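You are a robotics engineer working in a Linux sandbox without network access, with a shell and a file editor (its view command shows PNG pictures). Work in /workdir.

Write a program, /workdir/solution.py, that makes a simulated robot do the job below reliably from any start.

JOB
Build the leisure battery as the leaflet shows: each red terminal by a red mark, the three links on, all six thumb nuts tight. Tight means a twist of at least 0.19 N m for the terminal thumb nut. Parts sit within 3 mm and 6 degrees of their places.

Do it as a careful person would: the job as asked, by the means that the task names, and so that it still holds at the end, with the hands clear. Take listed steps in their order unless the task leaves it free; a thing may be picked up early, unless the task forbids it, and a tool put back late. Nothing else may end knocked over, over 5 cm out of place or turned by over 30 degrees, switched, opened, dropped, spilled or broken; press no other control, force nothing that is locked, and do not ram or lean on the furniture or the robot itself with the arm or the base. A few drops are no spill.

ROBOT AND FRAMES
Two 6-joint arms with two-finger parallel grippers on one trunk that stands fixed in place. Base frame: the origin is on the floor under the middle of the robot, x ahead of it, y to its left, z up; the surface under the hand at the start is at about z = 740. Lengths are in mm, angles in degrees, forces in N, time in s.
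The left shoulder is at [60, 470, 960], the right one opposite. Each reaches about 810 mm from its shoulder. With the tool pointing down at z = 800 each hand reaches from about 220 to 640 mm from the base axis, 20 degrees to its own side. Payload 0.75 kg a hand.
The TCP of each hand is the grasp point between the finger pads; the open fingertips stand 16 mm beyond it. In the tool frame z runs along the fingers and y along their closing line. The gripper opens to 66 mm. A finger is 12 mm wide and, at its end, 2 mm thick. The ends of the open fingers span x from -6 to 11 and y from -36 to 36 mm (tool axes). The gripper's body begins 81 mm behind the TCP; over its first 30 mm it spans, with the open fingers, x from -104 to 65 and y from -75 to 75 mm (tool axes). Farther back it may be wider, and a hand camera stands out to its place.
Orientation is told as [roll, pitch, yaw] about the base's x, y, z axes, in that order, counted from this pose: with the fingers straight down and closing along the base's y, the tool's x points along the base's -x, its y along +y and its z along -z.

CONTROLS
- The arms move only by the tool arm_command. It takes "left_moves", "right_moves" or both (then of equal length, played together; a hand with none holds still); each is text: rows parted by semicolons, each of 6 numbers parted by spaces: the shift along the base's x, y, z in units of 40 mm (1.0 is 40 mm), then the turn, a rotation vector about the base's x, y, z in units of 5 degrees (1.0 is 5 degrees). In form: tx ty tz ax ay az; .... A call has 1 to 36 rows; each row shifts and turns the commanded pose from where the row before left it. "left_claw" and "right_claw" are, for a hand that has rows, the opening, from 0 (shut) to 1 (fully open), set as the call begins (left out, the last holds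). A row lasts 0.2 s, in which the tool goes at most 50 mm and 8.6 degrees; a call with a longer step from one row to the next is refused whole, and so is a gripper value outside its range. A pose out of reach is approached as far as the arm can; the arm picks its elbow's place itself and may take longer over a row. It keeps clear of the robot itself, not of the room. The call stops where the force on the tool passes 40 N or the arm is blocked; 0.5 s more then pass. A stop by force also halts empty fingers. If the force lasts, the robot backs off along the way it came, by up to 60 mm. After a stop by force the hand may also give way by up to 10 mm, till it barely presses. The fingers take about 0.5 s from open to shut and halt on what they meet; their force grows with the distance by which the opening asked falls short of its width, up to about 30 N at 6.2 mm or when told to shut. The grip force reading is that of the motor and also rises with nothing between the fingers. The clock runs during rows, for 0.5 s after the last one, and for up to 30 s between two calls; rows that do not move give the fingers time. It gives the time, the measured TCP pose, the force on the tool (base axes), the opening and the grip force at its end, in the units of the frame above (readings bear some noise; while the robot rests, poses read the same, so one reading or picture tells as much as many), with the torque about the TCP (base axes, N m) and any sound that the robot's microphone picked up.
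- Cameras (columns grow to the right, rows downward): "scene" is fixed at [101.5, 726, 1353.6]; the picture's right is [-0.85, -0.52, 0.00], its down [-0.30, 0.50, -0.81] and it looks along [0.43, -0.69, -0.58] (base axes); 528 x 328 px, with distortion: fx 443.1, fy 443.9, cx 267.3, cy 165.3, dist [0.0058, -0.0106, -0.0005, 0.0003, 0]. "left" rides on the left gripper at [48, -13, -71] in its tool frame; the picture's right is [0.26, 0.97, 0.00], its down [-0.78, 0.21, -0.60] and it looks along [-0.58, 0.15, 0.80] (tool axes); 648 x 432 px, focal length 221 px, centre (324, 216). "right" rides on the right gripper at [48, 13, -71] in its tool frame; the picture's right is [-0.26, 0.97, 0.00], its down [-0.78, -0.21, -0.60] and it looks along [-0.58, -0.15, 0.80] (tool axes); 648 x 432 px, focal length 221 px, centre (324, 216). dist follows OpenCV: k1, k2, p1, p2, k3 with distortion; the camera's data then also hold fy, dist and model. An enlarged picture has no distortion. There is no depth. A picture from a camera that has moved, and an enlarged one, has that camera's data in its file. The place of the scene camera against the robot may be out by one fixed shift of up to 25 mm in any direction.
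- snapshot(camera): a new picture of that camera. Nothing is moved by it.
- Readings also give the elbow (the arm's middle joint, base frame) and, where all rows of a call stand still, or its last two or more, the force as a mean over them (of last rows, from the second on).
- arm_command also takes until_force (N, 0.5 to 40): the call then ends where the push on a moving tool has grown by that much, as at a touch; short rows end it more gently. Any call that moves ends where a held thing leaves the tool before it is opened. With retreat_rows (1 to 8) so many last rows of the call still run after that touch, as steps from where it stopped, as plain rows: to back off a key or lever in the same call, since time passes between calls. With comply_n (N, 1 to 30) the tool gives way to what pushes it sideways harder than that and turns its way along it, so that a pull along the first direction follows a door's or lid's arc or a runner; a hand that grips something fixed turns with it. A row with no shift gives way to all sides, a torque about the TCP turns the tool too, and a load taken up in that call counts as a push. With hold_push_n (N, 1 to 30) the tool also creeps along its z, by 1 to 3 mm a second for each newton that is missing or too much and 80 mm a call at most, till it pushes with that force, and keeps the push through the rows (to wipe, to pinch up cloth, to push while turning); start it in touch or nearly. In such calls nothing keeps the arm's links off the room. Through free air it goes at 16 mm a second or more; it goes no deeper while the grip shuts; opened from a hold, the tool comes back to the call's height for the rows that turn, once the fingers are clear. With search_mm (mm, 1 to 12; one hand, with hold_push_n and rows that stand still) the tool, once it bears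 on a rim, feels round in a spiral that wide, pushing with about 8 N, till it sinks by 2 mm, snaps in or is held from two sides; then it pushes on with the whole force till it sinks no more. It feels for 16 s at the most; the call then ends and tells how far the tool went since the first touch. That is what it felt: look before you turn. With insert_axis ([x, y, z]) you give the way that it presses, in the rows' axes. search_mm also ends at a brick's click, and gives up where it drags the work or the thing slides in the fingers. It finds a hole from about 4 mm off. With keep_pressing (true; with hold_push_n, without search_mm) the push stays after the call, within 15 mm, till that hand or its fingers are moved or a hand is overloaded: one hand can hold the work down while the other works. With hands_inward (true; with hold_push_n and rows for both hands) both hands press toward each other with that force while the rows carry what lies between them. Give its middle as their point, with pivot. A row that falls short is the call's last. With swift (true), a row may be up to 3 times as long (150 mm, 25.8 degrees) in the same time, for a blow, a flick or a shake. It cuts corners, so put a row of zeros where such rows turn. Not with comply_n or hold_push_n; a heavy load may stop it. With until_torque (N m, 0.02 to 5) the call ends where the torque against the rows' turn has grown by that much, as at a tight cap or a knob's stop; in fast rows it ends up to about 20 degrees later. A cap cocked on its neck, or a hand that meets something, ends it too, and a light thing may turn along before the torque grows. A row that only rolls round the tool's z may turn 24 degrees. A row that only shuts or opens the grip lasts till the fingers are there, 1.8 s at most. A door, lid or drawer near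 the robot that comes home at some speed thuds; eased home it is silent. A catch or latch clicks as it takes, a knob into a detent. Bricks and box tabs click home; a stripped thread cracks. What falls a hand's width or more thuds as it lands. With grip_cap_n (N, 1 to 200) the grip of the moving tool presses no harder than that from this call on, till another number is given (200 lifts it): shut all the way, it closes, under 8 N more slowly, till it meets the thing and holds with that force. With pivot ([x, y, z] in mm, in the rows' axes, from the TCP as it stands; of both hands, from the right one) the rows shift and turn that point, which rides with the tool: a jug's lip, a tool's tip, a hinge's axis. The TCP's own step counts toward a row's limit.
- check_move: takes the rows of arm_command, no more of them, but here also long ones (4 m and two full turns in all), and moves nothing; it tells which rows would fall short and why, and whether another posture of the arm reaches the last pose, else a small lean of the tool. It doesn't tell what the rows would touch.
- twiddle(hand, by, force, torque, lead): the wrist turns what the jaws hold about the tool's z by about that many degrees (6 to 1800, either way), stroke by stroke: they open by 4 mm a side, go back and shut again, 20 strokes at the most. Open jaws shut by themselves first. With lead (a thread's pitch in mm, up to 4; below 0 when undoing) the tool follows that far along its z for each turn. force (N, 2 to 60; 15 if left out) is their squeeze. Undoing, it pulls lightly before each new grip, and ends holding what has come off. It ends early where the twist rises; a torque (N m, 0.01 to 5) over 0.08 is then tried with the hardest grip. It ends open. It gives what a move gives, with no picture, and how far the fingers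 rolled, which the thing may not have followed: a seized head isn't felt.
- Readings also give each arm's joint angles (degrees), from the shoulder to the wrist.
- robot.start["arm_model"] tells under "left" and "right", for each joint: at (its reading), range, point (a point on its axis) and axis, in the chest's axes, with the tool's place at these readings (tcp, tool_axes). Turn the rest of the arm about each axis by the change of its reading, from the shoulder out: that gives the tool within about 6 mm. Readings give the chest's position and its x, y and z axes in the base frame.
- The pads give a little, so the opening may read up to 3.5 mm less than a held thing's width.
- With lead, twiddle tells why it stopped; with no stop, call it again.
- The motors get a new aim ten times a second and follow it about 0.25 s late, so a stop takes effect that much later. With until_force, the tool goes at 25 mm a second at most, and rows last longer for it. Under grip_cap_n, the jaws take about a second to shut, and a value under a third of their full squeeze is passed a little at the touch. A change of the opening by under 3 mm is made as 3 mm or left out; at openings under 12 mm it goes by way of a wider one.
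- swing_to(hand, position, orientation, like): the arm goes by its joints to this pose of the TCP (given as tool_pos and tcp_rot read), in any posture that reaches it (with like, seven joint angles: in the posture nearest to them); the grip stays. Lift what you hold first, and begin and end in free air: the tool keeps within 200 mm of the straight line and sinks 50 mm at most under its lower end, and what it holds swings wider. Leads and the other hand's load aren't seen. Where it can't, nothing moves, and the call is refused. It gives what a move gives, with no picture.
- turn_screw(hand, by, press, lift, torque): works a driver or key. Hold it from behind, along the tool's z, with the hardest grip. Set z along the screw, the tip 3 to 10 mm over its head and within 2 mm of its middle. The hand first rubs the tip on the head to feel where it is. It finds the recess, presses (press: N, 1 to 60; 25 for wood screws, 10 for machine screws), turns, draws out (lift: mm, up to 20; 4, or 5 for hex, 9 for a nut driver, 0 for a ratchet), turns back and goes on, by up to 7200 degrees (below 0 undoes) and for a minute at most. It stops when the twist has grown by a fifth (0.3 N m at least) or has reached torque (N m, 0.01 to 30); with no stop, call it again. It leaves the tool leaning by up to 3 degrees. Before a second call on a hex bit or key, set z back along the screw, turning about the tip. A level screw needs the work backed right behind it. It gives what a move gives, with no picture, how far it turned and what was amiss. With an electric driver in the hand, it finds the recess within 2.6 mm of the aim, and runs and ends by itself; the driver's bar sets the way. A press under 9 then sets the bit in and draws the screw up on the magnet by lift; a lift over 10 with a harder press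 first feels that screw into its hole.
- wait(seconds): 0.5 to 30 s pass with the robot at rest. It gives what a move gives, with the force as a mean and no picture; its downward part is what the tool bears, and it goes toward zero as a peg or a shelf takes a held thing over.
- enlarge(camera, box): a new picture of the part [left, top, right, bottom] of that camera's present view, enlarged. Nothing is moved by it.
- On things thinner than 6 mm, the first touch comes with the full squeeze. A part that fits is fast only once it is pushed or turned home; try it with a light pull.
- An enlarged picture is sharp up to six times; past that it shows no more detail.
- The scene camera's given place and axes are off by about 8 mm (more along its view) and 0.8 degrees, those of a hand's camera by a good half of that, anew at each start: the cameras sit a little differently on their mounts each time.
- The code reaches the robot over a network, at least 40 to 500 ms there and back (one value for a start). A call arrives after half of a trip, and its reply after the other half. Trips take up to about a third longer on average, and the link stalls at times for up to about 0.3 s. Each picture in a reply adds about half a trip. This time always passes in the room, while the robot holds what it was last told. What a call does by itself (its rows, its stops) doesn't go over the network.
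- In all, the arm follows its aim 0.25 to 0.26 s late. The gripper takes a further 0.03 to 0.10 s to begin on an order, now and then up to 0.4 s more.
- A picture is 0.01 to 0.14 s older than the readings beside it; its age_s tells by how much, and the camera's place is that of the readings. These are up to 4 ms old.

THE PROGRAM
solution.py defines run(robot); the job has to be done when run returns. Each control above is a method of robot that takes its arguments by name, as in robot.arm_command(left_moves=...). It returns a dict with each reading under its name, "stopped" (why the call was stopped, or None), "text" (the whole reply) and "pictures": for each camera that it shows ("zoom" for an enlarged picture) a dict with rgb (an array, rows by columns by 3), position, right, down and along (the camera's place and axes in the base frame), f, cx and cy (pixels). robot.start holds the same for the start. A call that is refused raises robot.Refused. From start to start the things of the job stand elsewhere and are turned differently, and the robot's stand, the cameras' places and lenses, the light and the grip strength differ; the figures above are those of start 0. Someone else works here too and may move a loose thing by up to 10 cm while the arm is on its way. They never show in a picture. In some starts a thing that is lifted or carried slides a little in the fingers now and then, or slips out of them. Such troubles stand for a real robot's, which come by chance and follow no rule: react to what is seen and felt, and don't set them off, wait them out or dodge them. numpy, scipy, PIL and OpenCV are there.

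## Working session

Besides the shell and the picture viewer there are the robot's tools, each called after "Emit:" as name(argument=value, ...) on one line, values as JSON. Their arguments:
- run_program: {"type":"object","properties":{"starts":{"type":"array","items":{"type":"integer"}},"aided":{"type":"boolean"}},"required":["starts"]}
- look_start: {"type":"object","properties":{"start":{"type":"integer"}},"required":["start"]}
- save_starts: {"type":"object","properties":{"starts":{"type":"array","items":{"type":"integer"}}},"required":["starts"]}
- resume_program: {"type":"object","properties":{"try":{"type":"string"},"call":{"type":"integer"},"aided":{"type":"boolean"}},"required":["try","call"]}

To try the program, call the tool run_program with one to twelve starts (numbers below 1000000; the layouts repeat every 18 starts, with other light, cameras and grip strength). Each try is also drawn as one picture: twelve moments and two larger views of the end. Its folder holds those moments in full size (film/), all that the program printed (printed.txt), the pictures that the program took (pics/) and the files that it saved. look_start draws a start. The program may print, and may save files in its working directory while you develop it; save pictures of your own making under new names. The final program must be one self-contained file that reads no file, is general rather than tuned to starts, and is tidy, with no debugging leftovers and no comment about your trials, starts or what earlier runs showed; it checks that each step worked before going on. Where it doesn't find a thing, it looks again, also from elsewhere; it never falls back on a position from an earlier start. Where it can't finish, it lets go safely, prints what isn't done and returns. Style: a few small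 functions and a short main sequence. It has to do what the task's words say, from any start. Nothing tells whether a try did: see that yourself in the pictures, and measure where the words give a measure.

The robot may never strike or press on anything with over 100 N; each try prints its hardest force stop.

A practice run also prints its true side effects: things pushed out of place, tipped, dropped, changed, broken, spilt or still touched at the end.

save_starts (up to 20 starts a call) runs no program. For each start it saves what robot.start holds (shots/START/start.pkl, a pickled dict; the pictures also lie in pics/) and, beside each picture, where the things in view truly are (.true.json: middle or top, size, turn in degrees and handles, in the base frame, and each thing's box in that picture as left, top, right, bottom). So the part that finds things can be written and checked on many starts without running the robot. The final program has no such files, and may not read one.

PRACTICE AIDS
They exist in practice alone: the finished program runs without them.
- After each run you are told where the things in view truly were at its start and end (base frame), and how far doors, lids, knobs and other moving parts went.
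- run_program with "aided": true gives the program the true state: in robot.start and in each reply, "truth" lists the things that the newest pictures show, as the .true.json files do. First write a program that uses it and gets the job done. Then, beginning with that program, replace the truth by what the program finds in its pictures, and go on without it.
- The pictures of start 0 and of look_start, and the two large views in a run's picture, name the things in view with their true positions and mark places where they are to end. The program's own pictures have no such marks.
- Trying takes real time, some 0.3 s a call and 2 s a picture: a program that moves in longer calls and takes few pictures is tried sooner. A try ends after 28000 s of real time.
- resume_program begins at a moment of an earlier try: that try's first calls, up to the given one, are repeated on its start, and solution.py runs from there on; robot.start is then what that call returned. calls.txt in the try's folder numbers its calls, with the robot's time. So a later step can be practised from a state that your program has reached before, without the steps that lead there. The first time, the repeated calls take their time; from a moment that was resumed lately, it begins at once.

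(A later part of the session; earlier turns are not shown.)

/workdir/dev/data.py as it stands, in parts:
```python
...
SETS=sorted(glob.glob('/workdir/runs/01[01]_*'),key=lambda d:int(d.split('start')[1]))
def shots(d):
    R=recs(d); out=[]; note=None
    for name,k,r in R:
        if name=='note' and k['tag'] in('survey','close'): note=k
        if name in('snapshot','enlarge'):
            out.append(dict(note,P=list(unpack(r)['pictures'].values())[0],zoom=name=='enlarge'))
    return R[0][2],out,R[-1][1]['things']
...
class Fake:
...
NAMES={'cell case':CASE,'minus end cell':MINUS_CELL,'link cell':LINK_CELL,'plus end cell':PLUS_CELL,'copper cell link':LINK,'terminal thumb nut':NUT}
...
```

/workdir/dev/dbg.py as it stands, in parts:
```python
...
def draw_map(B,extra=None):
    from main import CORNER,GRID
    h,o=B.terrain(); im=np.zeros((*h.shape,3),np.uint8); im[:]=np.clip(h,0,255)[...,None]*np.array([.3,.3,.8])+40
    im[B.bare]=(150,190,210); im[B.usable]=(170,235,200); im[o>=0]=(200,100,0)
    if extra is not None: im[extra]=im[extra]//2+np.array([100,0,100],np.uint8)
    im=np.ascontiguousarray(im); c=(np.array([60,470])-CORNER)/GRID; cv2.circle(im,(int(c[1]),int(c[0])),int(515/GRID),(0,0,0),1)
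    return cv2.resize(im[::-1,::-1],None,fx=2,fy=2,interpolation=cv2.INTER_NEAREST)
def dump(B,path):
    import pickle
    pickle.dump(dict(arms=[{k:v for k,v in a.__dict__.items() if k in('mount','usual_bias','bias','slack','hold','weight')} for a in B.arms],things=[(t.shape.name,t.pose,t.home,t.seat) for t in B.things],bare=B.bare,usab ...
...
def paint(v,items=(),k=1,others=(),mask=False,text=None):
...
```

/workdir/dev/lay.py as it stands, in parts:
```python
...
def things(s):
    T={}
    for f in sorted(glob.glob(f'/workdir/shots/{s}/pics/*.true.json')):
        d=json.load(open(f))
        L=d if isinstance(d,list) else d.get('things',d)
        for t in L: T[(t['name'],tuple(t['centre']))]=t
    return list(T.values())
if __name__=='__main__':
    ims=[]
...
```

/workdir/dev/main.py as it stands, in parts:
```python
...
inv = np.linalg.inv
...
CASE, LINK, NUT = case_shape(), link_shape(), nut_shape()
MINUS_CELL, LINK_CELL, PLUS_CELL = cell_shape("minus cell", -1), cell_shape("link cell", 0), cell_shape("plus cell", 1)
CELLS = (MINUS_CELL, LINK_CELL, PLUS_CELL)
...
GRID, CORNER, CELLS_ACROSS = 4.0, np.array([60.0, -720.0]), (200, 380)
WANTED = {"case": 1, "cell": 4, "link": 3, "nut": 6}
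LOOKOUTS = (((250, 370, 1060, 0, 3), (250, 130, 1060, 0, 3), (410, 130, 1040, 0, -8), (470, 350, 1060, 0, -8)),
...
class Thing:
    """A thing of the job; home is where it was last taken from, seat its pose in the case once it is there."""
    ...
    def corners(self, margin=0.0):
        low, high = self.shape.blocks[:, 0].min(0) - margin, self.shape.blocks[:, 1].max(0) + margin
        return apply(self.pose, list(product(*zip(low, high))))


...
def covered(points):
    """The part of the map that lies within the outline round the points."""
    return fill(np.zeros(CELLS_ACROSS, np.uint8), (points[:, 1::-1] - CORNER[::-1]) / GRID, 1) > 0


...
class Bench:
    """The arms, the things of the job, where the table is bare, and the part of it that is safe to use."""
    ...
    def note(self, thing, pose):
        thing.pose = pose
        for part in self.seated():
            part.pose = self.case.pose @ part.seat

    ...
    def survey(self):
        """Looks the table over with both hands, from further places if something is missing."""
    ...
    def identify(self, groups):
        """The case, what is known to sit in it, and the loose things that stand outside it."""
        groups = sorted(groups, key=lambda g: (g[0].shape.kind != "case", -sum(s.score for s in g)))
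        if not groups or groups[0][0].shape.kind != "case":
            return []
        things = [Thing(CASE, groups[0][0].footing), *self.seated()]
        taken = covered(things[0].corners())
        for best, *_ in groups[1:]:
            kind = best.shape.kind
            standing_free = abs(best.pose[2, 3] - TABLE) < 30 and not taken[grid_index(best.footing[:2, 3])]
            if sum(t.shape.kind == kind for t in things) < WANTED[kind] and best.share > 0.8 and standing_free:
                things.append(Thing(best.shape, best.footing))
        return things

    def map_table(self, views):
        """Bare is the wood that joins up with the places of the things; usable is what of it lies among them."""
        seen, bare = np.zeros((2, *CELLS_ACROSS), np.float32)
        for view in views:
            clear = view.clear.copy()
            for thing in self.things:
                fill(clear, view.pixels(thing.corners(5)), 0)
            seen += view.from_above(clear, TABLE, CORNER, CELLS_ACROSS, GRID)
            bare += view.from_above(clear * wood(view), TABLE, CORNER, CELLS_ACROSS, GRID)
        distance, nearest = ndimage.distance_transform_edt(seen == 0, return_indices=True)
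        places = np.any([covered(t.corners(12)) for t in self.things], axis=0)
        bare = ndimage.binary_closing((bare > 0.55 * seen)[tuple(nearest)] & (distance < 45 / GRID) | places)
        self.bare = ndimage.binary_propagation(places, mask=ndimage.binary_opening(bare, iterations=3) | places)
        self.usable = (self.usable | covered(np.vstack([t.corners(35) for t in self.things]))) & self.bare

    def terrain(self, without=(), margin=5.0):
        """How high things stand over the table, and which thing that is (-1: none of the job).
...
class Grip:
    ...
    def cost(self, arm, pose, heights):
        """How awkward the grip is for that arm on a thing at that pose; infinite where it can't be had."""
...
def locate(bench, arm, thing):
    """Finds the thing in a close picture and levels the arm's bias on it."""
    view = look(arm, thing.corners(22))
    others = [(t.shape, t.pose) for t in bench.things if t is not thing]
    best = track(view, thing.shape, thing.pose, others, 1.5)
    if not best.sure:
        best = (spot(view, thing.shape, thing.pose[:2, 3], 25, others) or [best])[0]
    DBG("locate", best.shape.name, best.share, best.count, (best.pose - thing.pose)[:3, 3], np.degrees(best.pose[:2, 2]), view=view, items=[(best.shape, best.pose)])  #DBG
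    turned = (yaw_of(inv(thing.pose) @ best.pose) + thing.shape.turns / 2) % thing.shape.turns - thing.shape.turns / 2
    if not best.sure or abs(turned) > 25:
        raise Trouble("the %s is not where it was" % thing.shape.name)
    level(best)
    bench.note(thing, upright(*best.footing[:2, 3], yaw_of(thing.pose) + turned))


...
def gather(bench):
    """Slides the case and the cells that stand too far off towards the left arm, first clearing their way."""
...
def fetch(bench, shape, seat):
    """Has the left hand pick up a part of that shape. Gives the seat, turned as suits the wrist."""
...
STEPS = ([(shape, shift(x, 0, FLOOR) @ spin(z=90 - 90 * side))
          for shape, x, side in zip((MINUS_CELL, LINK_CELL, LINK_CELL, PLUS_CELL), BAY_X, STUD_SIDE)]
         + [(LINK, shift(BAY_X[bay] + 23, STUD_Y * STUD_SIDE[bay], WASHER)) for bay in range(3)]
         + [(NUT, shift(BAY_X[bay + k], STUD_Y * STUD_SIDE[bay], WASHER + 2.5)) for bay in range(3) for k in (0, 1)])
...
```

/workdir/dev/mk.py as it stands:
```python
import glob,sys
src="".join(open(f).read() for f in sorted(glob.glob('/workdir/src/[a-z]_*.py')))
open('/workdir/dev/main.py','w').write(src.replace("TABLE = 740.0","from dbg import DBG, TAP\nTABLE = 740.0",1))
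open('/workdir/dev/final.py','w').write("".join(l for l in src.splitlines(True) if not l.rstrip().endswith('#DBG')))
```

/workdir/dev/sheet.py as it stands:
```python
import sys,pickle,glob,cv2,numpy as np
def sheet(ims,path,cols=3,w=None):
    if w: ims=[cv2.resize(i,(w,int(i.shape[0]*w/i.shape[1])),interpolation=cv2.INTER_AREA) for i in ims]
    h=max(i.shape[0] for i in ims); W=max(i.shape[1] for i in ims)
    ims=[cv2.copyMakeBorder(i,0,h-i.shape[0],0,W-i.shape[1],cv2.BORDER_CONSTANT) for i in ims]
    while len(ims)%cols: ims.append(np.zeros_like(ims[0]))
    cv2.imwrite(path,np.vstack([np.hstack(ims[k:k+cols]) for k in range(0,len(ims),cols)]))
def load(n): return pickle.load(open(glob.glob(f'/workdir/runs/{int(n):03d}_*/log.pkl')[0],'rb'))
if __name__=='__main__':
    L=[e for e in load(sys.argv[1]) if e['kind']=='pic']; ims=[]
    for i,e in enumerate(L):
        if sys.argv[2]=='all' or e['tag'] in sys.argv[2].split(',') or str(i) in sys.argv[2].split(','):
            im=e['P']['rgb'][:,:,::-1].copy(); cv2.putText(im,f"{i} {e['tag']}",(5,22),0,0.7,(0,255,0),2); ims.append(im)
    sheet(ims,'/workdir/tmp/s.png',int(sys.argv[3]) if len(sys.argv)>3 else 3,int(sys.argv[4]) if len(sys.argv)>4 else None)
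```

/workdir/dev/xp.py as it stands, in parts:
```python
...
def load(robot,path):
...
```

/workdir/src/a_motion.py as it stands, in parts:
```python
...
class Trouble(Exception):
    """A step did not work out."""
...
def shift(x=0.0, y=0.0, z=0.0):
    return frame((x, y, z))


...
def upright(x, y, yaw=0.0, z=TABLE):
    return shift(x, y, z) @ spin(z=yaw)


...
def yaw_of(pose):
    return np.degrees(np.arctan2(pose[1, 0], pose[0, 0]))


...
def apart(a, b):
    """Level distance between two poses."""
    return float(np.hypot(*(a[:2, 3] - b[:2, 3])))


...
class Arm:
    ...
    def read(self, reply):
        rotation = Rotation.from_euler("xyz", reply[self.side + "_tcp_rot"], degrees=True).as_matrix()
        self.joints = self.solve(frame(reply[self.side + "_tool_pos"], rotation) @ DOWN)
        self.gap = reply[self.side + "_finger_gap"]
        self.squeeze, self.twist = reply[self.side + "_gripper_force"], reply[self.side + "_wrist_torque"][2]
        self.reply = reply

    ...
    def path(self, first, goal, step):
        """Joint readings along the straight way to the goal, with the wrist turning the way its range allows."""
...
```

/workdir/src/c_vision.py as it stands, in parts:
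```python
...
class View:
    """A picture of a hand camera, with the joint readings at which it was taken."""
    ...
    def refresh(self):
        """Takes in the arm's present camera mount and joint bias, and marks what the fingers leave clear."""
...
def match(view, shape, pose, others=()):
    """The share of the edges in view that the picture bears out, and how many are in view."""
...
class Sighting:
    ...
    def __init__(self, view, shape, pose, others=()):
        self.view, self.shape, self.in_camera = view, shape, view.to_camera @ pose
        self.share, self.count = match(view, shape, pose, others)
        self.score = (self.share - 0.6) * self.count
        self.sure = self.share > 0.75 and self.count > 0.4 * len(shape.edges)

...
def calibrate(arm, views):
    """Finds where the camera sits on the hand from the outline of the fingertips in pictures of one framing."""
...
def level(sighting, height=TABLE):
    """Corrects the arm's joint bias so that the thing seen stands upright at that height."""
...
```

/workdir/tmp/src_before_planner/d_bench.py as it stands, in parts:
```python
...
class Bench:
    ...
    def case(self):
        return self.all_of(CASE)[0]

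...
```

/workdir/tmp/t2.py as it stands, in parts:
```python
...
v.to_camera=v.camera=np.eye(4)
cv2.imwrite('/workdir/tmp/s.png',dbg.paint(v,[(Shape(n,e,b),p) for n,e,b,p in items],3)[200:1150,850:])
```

```bash
cd /workdir; cat > dev/tsurvey.py <<'E'
from data import *
import dbg,main
def bench_for(d):
    st,S,T=shots(d); B=Bench(Fake(st)); calls={'left':0,'right':0}
    B.park=lambda *a:None
    def look_round(arm,lookouts):
        calls[arm.side]+=1
        if calls[arm.side]>1: return []
        V=[(s,View(arm,s['P'])) for s in S if s['side']==arm.side and s['tag']=='survey']
        calibrate(arm,[v for s,v in V if not s['zoom']])
        for s,v in V: v.refresh()
        return [v for s,v in V]
    B.look_round=look_round
    return B,[(NAMES[t['name']],upright(*t['centre'][:2],t['yaw'])) for t in T if t['name'] in NAMES]
if __name__=='__main__':
    ims=[]
    for d in SETS:
        B,T=bench_for(d); t0=time.time(); B.survey(); out=[]
        for sh,p in T:
            c=[t for t in B.things if t.shape is sh and apart(t.pose,p)<25]
            if not c: out.append('MISS %s %s'%(sh.name,p[:2,3])); continue
            e=apart(c[0].pose,p); y=(yaw_of(inv(p)@c[0].pose)+sh.turns/2)%sh.turns-sh.turns/2
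            if e>6 or abs(y)>4: out.append('%s %.0f/%.0f'%(sh.name,e,y))
        print(d[-8:],len(B.things),len(T),'%.0fs'%(time.time()-t0),out)
        im=dbg.draw_map(B); cv2.putText(im,d[-8:],(5,20),0,0.7,(255,255,255),2); ims.append(im); dbg.dump(B,'/workdir/tmp/bench%s.pkl'%d.split('start')[1])
    sheet(ims,'/workdir/tmp/s.png',3,640)
E
cd dev; python3 tsurvey.py
```

```text
0_start1 14 14 14s []
1_start3 14 14 12s ['link cell 7/0', 'plus cell 7/1']
1_start5 14 14 13s ['case 6/1', 'minus cell 7/0', 'plus cell 8/-0']
0_start6 14 14 15s ['MISS link cell [225. -29.]']
1_start7 14 14 18s ['case 9/0', 'minus cell 13/-0', 'link cell 8/1', 'link cell 10/0', 'plus cell 13/-1', 'link 7/1', 'link 7/1', 'link 8/-2', 'nut 7/-0', 'nut 8/0', 'nut 8/0', 'nut 8/-0', 'nut 9/0', 'nut 8/0']
_start11 13 14 17s ['MISS link cell [198. -75.]', 'nut 7/-0', 'nut 6/0']
_start12 14 14 15s ['link 7/0', 'link 6/4', 'nut 7/0', 'nut 7/-0', 'nut 8/0', 'nut 6/-0']
_start13 14 14 18s []
_start15 14 14 19s ['minus cell 6/-1', 'link cell 7/-0']
```

View /workdir/tmp/s.png

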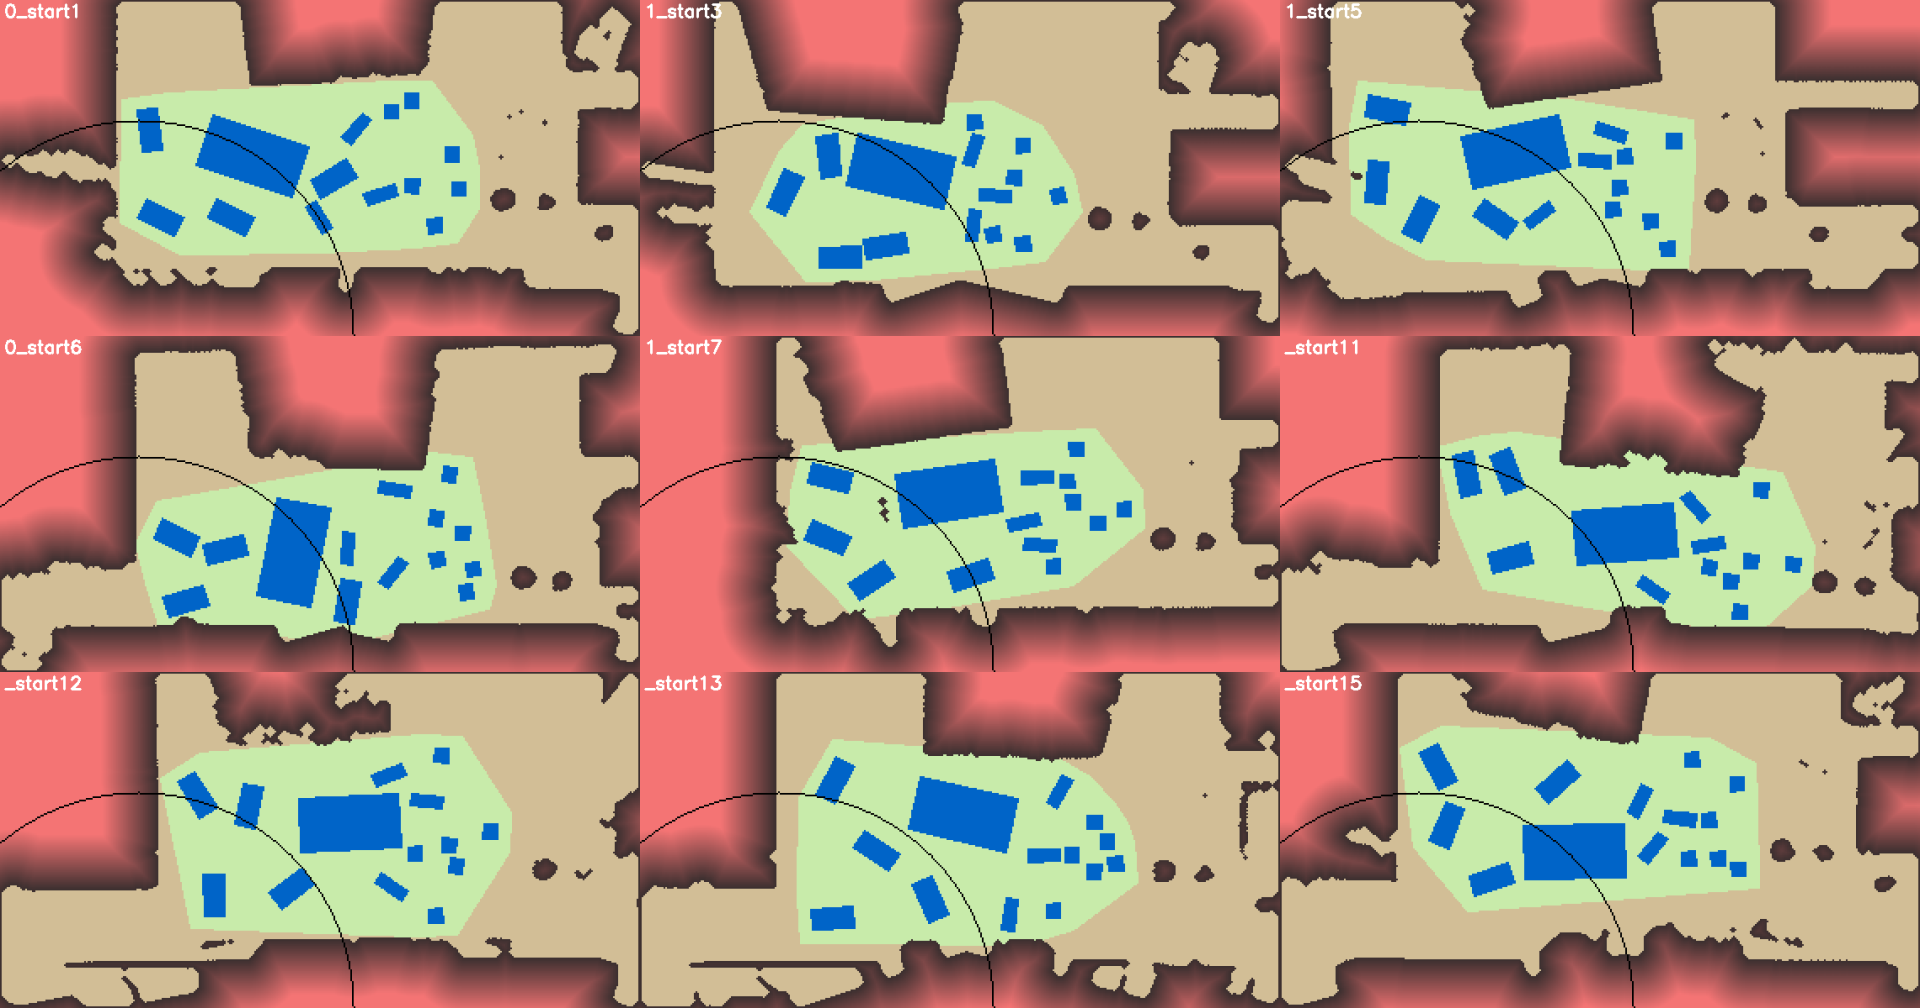

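```bash
cd /workdir/dev; cat > ../tmp/t1.py <<'E'
import sys; sys.path[:0]=['/workdir/dev']
from tsurvey import *
ims=[]
for d in SETS:
    B,T=bench_for(d); G={}
    idf=B.identify
    def identify(g): G['g']=g; return idf(g)
    B.identify=identify; B.survey()
    for g in G['g']:
        if g[0].shape.kind=='cell':
            true=min((t for t in T if t[0].kind=='cell'),key=lambda t:apart(t[1],g[0].footing))
            bad=[s for s in g if s.shape is not true[0] or abs((yaw_of(inv(true[1])@s.footing)+180)%360-180)>20 or apart(true[1],s.footing)>25]
            if bad or len(g)<3: print(d[-7:],true[0].name,true[1][:2,3],[(s.shape.name[:4]+('!' if s in bad else ''),round(s.share,2),s.count) for s in g])
            for s in bad[:1]: ims.append(paint(s.view,[(s.shape,s.pose)]))
    print(d[-7:],'min views',{k:min(len(g) for g in G['g'] if g[0].shape.kind==k and any(apart(t.pose,g[0].footing)<1 for t in B.things)) for k in WANTED},'extra',[(g[0].shape.name,round(g[0].share,2),len(g)) for g in G['g'] if not any(apart(t.pose,g[0].footing)<1 for t in B.things)])
sheet(ims[:6],'/workdir/tmp/s.png',3,640)
E
python3 ../tmp/t1.py
```

```text
_start1 link cell [431.   7.] [('link', 0.98, 156), ('link', 0.98, 156), ('link', 0.99, 140), ('link', 0.92, 140), ('link', 0.94, 123), ('minu!', 0.9, 80)]
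_start1 min views {'case': 8, 'cell': 3, 'link': 3, 'nut': 7} extra []
_start3 minus cell [266. 216.] [('minu', 0.93, 131), ('link!', 0.89, 147)]
_start3 plus cell [479. 351.] [('plus', 0.93, 120), ('plus', 0.96, 109), ('plus', 0.94, 100), ('plus', 0.88, 120), ('plus', 0.98, 82), ('link!', 0.9, 92)]
_start3 min views {'case': 6, 'cell': 2, 'link': 4, 'nut': 2} extra []
_start5 minus cell [430. 565.] [('minu', 0.97, 123), ('link!', 0.93, 81), ('minu', 0.84, 86)]
_start5 plus cell [603. 540.] [('plus', 0.97, 95)]
_start5 min views {'case': 2, 'cell': 1, 'link': 3, 'nut': 3} extra []
_start6 link cell [225. -29.] [('minu!', 1.0, 80), ('minu!', 0.98, 82)]
_start6 min views {'case': 3, 'cell': 2, 'link': 4, 'nut': 4} extra [('nut', 0.78, 1)]
_start7 link cell [297.  10.] [('link', 0.99, 151), ('link', 0.98, 134)]
_start7 link cell [286. 247.] [('link', 1.0, 146), ('link', 0.98, 146), ('link', 0.98, 141), ('link', 0.94, 138), ('link', 0.97, 99), ('minu!', 0.85, 86)]
_start7 min views {'case': 3, 'cell': 2, 'link': 4, 'nut': 5} extra []
start11 min views {'case': 6, 'cell': 5, 'link': 2, 'nut': 4} extra []
start12 link cell [537. 205.] [('link', 0.98, 128), ('link', 0.98, 130), ('link', 0.95, 131), ('link', 0.93, 127), ('link', 0.88, 131), ('link', 0.85, 128), ('minu!', 0.92, 73)]
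start12 min views {'case': 5, 'cell': 4, 'link': 5, 'nut': 2} extra []
start13 min views {'case': 6, 'cell': 3, 'link': 2, 'nut': 6} extra []
start15 link cell [627. 428.] [('link', 0.94, 127), ('link', 0.91, 127), ('minu!', 0.9, 73), ('link', 0.77, 115)]
start15 min views {'case': 8, 'cell': 4, 'link': 3, 'nut': 4} extra []
```

View /workdir/tmp/s.png

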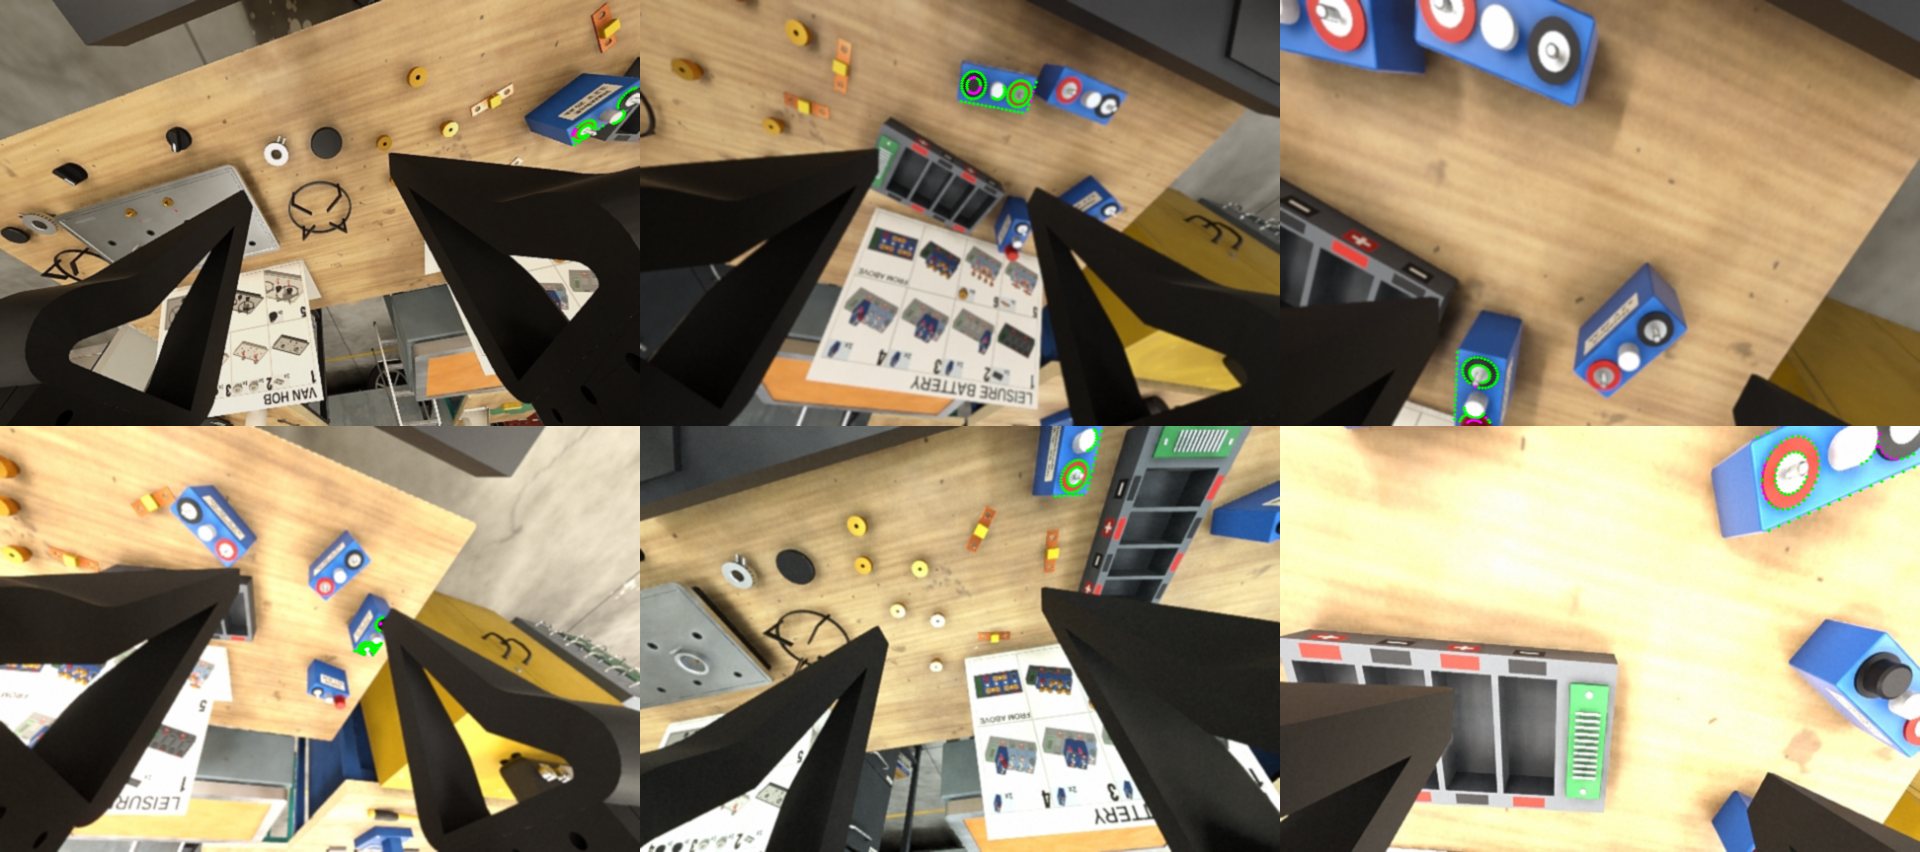

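```bash
cd /workdir; cat > dev/ed.py <<'E'
import glob
def sub(a,b,count=1):
    hits=[f for f in sorted(glob.glob('/workdir/src/[a-z]_*.py')) if a in open(f).read()]
    assert len(hits)==1,(hits,a)
    s=open(hits[0]).read(); assert s.count(a)==count,(s.count(a),a); open(hits[0],'w').write(s.replace(a,b))
def func(name,new):
    """replaces a top-level function or a method"""
    import re
    for f in sorted(glob.glob('/workdir/src/[a-z]_*.py')):
        L=open(f).read().split('\n')
        ind=len(new)-len(new.lstrip(' '))
        for i,l in enumerate(L):
            if re.match(r' {%d}(def|class) %s\b'%(ind,name),l):
                j=i+1
                while j<len(L) and (not L[j].strip() or len(L[j])-len(L[j].lstrip())>ind): j+=1
                while not L[j-1].strip(): j-=1
                L[i:j]=new.rstrip('\n').split('\n'); open(f,'w').write('\n'.join(L)); return
    raise KeyError(name)
E
cd dev; python3 - <<'E'
from ed import *
sub('WANTED = {"case": 1, "cell": 4, "link": 3, "nut": 6}','WANTED = {CASE: 1, MINUS_CELL: 1, LINK_CELL: 2, PLUS_CELL: 1, LINK: 3, NUT: 6}')
sub('''            kind = best.shape.kind
''','')
sub('sum(t.shape.kind == kind for t in things) < WANTED[kind] and best.share > 0.8','sum(t.shape is best.shape for t in things) < WANTED[best.shape] and best.share > 0.8')
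sub("self.score = (self.share - 0.6) * self.count","self.score = (self.share - 0.72) * self.count")
sub('''        self.bare = ndimage.binary_propagation(places, mask=ndimage.binary_opening(bare, iterations=3) | places)
        self.usable = (self.usable | covered(np.vstack([t.corners(35) for t in self.things]))) & self.bare
''','''        among = self.usable | covered(np.vstack([t.corners(35) for t in self.things]))
        bare |= among & ndimage.binary_closing(bare, iterations=3)
        self.bare = ndimage.binary_propagation(places, mask=ndimage.binary_opening(bare, iterations=3) | places)
        self.usable = among & self.bare
''')
sub('''    level(best)
    bench.note(thing, upright(''','''    if thing.shape in CELLS and max(match(view, shape, best.pose, others)[0] for shape in CELLS) > best.share + 0.03:
        raise Trouble("that is not the %s" % thing.shape.name)
    level(best)
    bench.note(thing, upright(''')
E
python3 mk.py; cat > tplan.py <<'E'
import sys,os; sys.path[:0]=['/workdir/dev']
from data import *
import dbg,main,lay
def bench_true(s,rng=None):
    st=pickle.load(open('/workdir/shots/%d/start.pkl'%s,'rb')); B=Bench(Fake(st))
    T=[t for t in lay.things(s) if t['name'] in NAMES]
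    B.things=sorted([Thing(NAMES[t['name']],upright(*t['centre'][:2],t['yaw'])) for t in T],key=lambda t:t.shape is not CASE); B.case=B.things[0]
    hull=covered(np.vstack([t.corners(35) for t in B.things]))
    if os.path.exists('/workdir/tmp/bench%d.pkl'%s) and s not in(6,11): B.bare=pickle.load(open('/workdir/tmp/bench%d.pkl'%s,'rb'))['bare']
    else: B.bare=covered(np.vstack([t.corners(45) for t in B.things]))
    B.usable=hull&B.bare
    return B
def dry(B,ims=None):
    log=[]
    def pick(bench,arm,thing,grip): arm.load=thing; arm.grip=grip; log.append([arm.side[0],thing.shape.kind,'%.0f'%grip.cost(arm,thing.pose,bench.terrain([thing])[0])])
    def put(bench,arm,pose): log[-1]='%s:%s%s>%.0f'%(*log[-1],apart(pose,arm.load.pose)); bench.note(arm.load,pose); arm.load=None
    def drag(bench,arm,thing,grip,way): log.append('DRAG %s:%s(%.0f,w%.0f)>%.0f'%(arm.side[0],thing.shape.kind,grip.cost(arm,thing.pose,bench.terrain([thing])[0]),grip.width,np.linalg.norm(way))); bench.note(thing,shift(*way)@thing.pose)
    main.pick,main.put,main.drag=pick,put,drag
    try:
        for k,(shape,seat) in enumerate(STEPS):
            gather(B)
            if k==0 and ims is not None: ims.append(dbg.draw_map(B))
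            seat=fetch(B,shape,seat); part=B.left.load; part.seat=seat; B.left.load=None; B.note(B.case,B.case.pose); log[-1]='['+log[-1][2]+']'
    except Trouble as e:
        log.append('FAIL '+str(e))
        if ims is not None and k==0 and 'reach' in str(e): ims.append(dbg.draw_map(B))
    return log
if __name__=='__main__':
    ims=[]
    for s in map(int,sys.argv[1:]) if len(sys.argv)>1 else range(18):
        B=bench_true(s); t0=time.time(); log=dry(B,ims); cv2.putText(ims[-1],str(s),(5,25),0,0.9,(255,255,255),2)
        print(s,len(B.things),'%.0fs'%(time.time()-t0),' '.join(log),flush=True)
    sheet([i[40:,100:660] for i in ims],'/workdir/tmp/s.png',5,380)
E
timeout 550 python3 tplan.py
```

```text
0 14 3s DRAG l:cell(16,w40)>113 l:cell1>36 DRAG l:case(4,w5)>68 [0] [0] [2] [5] [1] r:link3>111 [11] r:link26>97 [11] r:nut0>134 [11] r:nut0>195 [11] r:nut0>239 [9] r:nut0>284 [9] r:nut0>226 [11] r:nut15>326 [12]
1 14 4s DRAG l:case(3,w5)>43 r:link16>92 DRAG l:cell(15,w40)>113 [4] [0] [3] [0] [19] r:link1>97 [11] r:link26>164 [11] r:nut0>189 [9] r:nut0>174 [9] r:nut0>271 [9] r:nut1>292 [11] r:nut26>240 [9] r:nut26>291 [9]
2 14 1s DRAG l:cell(3,w40)>61 FAIL there is no way to move the minus cell
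3 14 2s [5] [4] [1] [5] [2] r:link2>43 [11] r:link35>99 [11] [4] r:nut0>52 [11] r:nut0>174 [9] r:nut1>106 [11] r:nut15>165 [11] r:nut52>167 [11]
4 14 3s DRAG l:case(4,w5)>85 [2] [3] [2] [0] [33] r:link4>132 [11] r:link2>149 [11] r:nut0>256 [11] r:nut0>52 [9] r:nut0>227 [11] r:nut0>190 [9] r:nut0>266 [9] r:nut15>204 [5]
5 14 2s DRAG l:case(4,w5)>54 DRAG l:cell(6,w40)>70 [1] [3] [1] [3] [0] l:link17>34 [4] l:link46>108 [5] [0] r:nut1>65 [11] r:nut0>53 [9] l:nut15>31 [11] r:nut23>90 [7] r:nut15>200 [11]
6 14 3s DRAG l:cell(2,w40)>38 DRAG l:case(4,w5)>51 [5] [1] [2] [3] [20] r:link0>82 [11] r:link5>185 [11] r:nut0>237 [10] r:nut0>192 [11] r:nut0>266 [11] r:nut0>273 [11] r:nut2>231 [9] r:nut6>313 [9]
7 14 1s DRAG l:cell(0,w40)>34 FAIL the case or a cell stays out of reach
8 13 5s DRAG l:cell(2,w40)>38 DRAG r:cell(2,w40)>73 DRAG l:case(5,w5)>129 [1] [2] [2] [0] r:link0>90 [11] r:link2>157 [9] r:link3>206 [9] r:nut0>249 [11] r:nut0>251 [11] r:nut4>324 [9] r:nut17>306 [11] r:nut25>383 [5] FAIL no loose nut is to be seen
9 14 4s l:cell2>70 l:cell2>121 DRAG l:case(11,w14)>161 [2] [0] [1] [2] r:link1>188 [9] r:link1>163 [11] r:link15>243 [7] r:nut1>173 [11] r:nut2>87 [9] r:nut0>317 [11] r:nut0>346 [9] r:nut17>296 [11] r:nut15>403 [11]
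10 14 3s l:cell1>78 DRAG l:case(5,w5)>119 [3] [0] [5] [0] r:link1>50 [9] r:link1>94 [9] r:link16>220 [7] r:nut0>92 [11] r:nut0>260 [11] r:nut0>218 [11] r:nut1>175 [9] r:nut1>141 [11] r:nut16>382 [11]
11 14 5s DRAG r:cell(1,w40)>73 DRAG l:cell(17,w40)>77 l:cell1>22 r:link18>26 DRAG r:case(7,w5)>154 [1] [0] [4] [1] r:link2>51 [4] r:link4>200 [10] r:link0>255 [10] r:nut2>216 [10] r:nut5>208 [11] r:nut4>172 [11] r:nut2>269 [11] r:nut5>362 [11] r:nut5>381 [11]
12 14 1s DRAG l:cell(2,w40)>38 DRAG l:cell(1,w40)>72 l:cell1>27 FAIL there is no way to move the plus cell
13 14 5s DRAG l:cell(4,w40)>73 l:cell3>111 l:cell3>117 DRAG l:case(17,w14)>178 [4] [1] [5] [1] r:link2>27 [11] r:link4>164 [9] r:link16>294 [9] r:nut0>128 [11] r:nut0>250 [11] r:nut1>223 [9] r:nut0>305 [11] r:nut1>311 [9] r:nut4>306 [11]
14 14 9s [5] [1] [4] [1] [30] r:link16>36 [9] r:link26>161 [5] r:nut2>37 [9] r:nut2>112 [9] r:nut1>159 [11] r:nut5>73 [9] r:nut16>145 [11] r:nut26>237 [4]
15 14 3s l:cell0>45 DRAG l:cell(5,w40)>84 l:cell1>143 DRAG l:case(4,w5)>103 FAIL there is no way to move the link cell
16 14 0s FAIL there is no way to move the minus cell
17 14 2s [2] [3] [2] [3] [1] [25] r:link16>48 [2] [3] [32] r:nut0>93 [9] r:nut2>56 [8] r:nut0>188 [9] r:nut15>178 [12]
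```

```bash
cd /workdir/dev; python3 - <<'E'
from ed import *
sub('''        among = self.usable | covered(np.vstack([t.corners(35) for t in self.things]))
''','''        corners = np.vstack([t.corners() for t in self.things])
        among = self.usable | covered(np.array(list(product(*zip(corners.min(0) - 30, corners.max(0) + 30)))))
''')
s=open('tplan.py').read()
s=s.replace("hull=covered(np.vstack([t.corners(35) for t in B.things]))","c=np.vstack([t.corners() for t in B.things]); box=lambda m:covered(np.array(list(product(*zip(c.min(0)-m,c.max(0)+m))))); hull=box(30)")
s=s.replace("else: B.bare=covered(np.vstack([t.corners(45) for t in B.things]))","else: B.bare=box(30)")
s=s.replace("T=[t for t in lay.things(s) if t['name'] in NAMES]","T=[t for t in lay.things(s) if t['name'] in NAMES]\n    if s==8: T.append(dict(name='terminal thumb nut',centre=[430,-330],yaw=0))")
open('tplan.py','w').write(s)
E
python3 mk.py; python3 tsurvey.py | cut -c1-100; timeout 400 python3 tplan.py | cut -c1-150
```

```text
0_start1 14 14 15s []
1_start3 14 14 15s ['link cell 7/0', 'link cell 6/1', 'plus cell 8/0']
1_start5 14 14 15s ['case 6/1', 'minus cell 7/0', 'plus cell 8/-0']
0_start6 13 14 15s ['MISS link cell [225. -29.]']
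1_start7 14 14 17s ['case 9/0', 'minus cell 13/-0', 'link cell 8/1', 'link cell 10/0', 'plus cell 13
_start11 13 14 15s ['MISS link cell [198. -75.]', 'nut 7/-0', 'nut 6/0']
_start12 14 14 15s ['link 7/0', 'link 6/4', 'nut 7/0', 'nut 7/-0', 'nut 8/0', 'nut 6/-0']
_start13 14 14 19s []
_start15 14 14 18s ['minus cell 6/-1', 'link cell 7/-0']
0 14 4s DRAG l:case(4,w5)>76 DRAG l:cell(16,w40)>113 [0] [1] [2] [5] r:link18>5 [1] r:link3>111 [11] r:link26>130 [11] r:nut2>134 [12] r:nut1>195 [11]
1 14 4s DRAG l:case(3,w5)>43 r:link16>92 DRAG l:cell(15,w40)>113 [4] [0] [3] [0] [19] r:link1>97 [11] r:link26>164 [11] r:nut0>198 [9] r:nut0>174 [9] 
2 14 5s DRAG l:cell(3,w40)>61 l:cell3>169 l:cell3>33 DRAG l:case(11,w5)>182 [1] [4] [2] [4] r:link0>167 [11] r:link2>209 [11] r:link2>240 [11] r:nut1>
3 14 2s [5] [4] [1] [5] [2] r:link2>43 [11] r:link35>99 [11] [4] r:nut0>52 [11] r:nut0>174 [9] r:nut1>106 [11] r:nut15>165 [11] r:nut52>167 [11]
4 14 5s DRAG l:case(4,w5)>85 [2] [3] [2] [0] [33] r:link4>132 [11] r:link2>149 [11] r:nut1>256 [11] r:nut0>52 [9] r:nut0>227 [11] r:nut0>190 [9] r:nut
5 14 3s DRAG l:case(4,w5)>54 DRAG l:cell(6,w40)>70 [1] [3] [1] [3] [0] l:link17>34 [4] l:link46>108 [5] [0] r:nut1>65 [11] r:nut0>53 [9] l:nut15>31 [1
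6 14 4s DRAG l:cell(2,w40)>38 DRAG l:case(4,w5)>51 [5] [1] [2] [3] [20] r:link0>82 [11] r:link5>185 [11] r:nut1>237 [10] r:nut0>192 [11] r:nut1>266 [1
7 14 5s DRAG l:cell(0,w40)>34 l:cell3>104 DRAG l:case(10,w5)>199 [3] [0] [0] [3] r:link1>129 [8] r:link1>121 [11] r:link16>207 [11] r:nut0>136 [11] r:
8 14 8s DRAG l:cell(2,w40)>38 DRAG r:cell(2,w40)>73 DRAG l:case(5,w5)>129 [1] [2] [2] [0] r:link0>90 [11] r:link2>157 [9] r:link3>206 [9] r:nut0>249 [
9 14 4s l:cell2>59 l:cell2>133 DRAG l:case(11,w14)>161 [2] [0] [1] [2] r:link1>188 [9] r:link1>163 [11] r:link15>243 [7] r:nut1>173 [12] r:nut2>87 [9]
10 14 4s l:cell1>78 DRAG l:case(5,w5)>119 [3] [0] [5] [0] r:link1>50 [9] r:link1>94 [9] r:link16>220 [7] r:nut1>92 [11] r:nut1>260 [11] r:nut0>218 [11
11 14 6s DRAG r:cell(1,w40)>73 DRAG l:cell(17,w40)>77 l:cell1>22 r:link18>26 DRAG r:case(7,w5)>154 [1] [0] [4] [1] r:link2>51 [4] r:link4>200 [11] r:l
12 14 9s DRAG l:cell(2,w40)>38 DRAG l:cell(1,w40)>72 l:cell1>27 l:cell0>240 DRAG r:case(15,w14)>221 [2] [0] [1] [1] r:link0>99 [10] r:link5>306 [10] F
13 14 2s DRAG l:cell(4,w40)>73 l:cell3>261 FAIL there is no way to move the link cell
14 14 12s [5] [1] [4] [1] [30] r:link16>36 [9] r:link26>161 [5] r:nut2>37 [9] r:nut2>112 [9] r:nut1>159 [12] r:nut5>73 [9] r:nut16>145 [11] r:nut16>23
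15 14 7s l:cell0>45 DRAG l:cell(5,w40)>84 l:cell1>64 DRAG l:case(4,w5)>103 DRAG l:cell(22,w40)>144 [5] [0] [1] [5] r:link3>116 [5] r:link4>202 [11] r:
16 14 166s l:cell1>365 r:link1>18 DRAG r:case(6,w5)>178 [1] [0] [2] [1] r:link29>231 [15] r:link17>225 [16] r:link28>260 [15] r:nut17>179 [15] r:nut4>
17 14 2s [2] [3] [2] [3] [1] [25] r:link16>48 [2] [3] [32] r:nut0>93 [9] r:nut2>56 [8] r:nut1>188 [9] r:nut15>178 [12]
```

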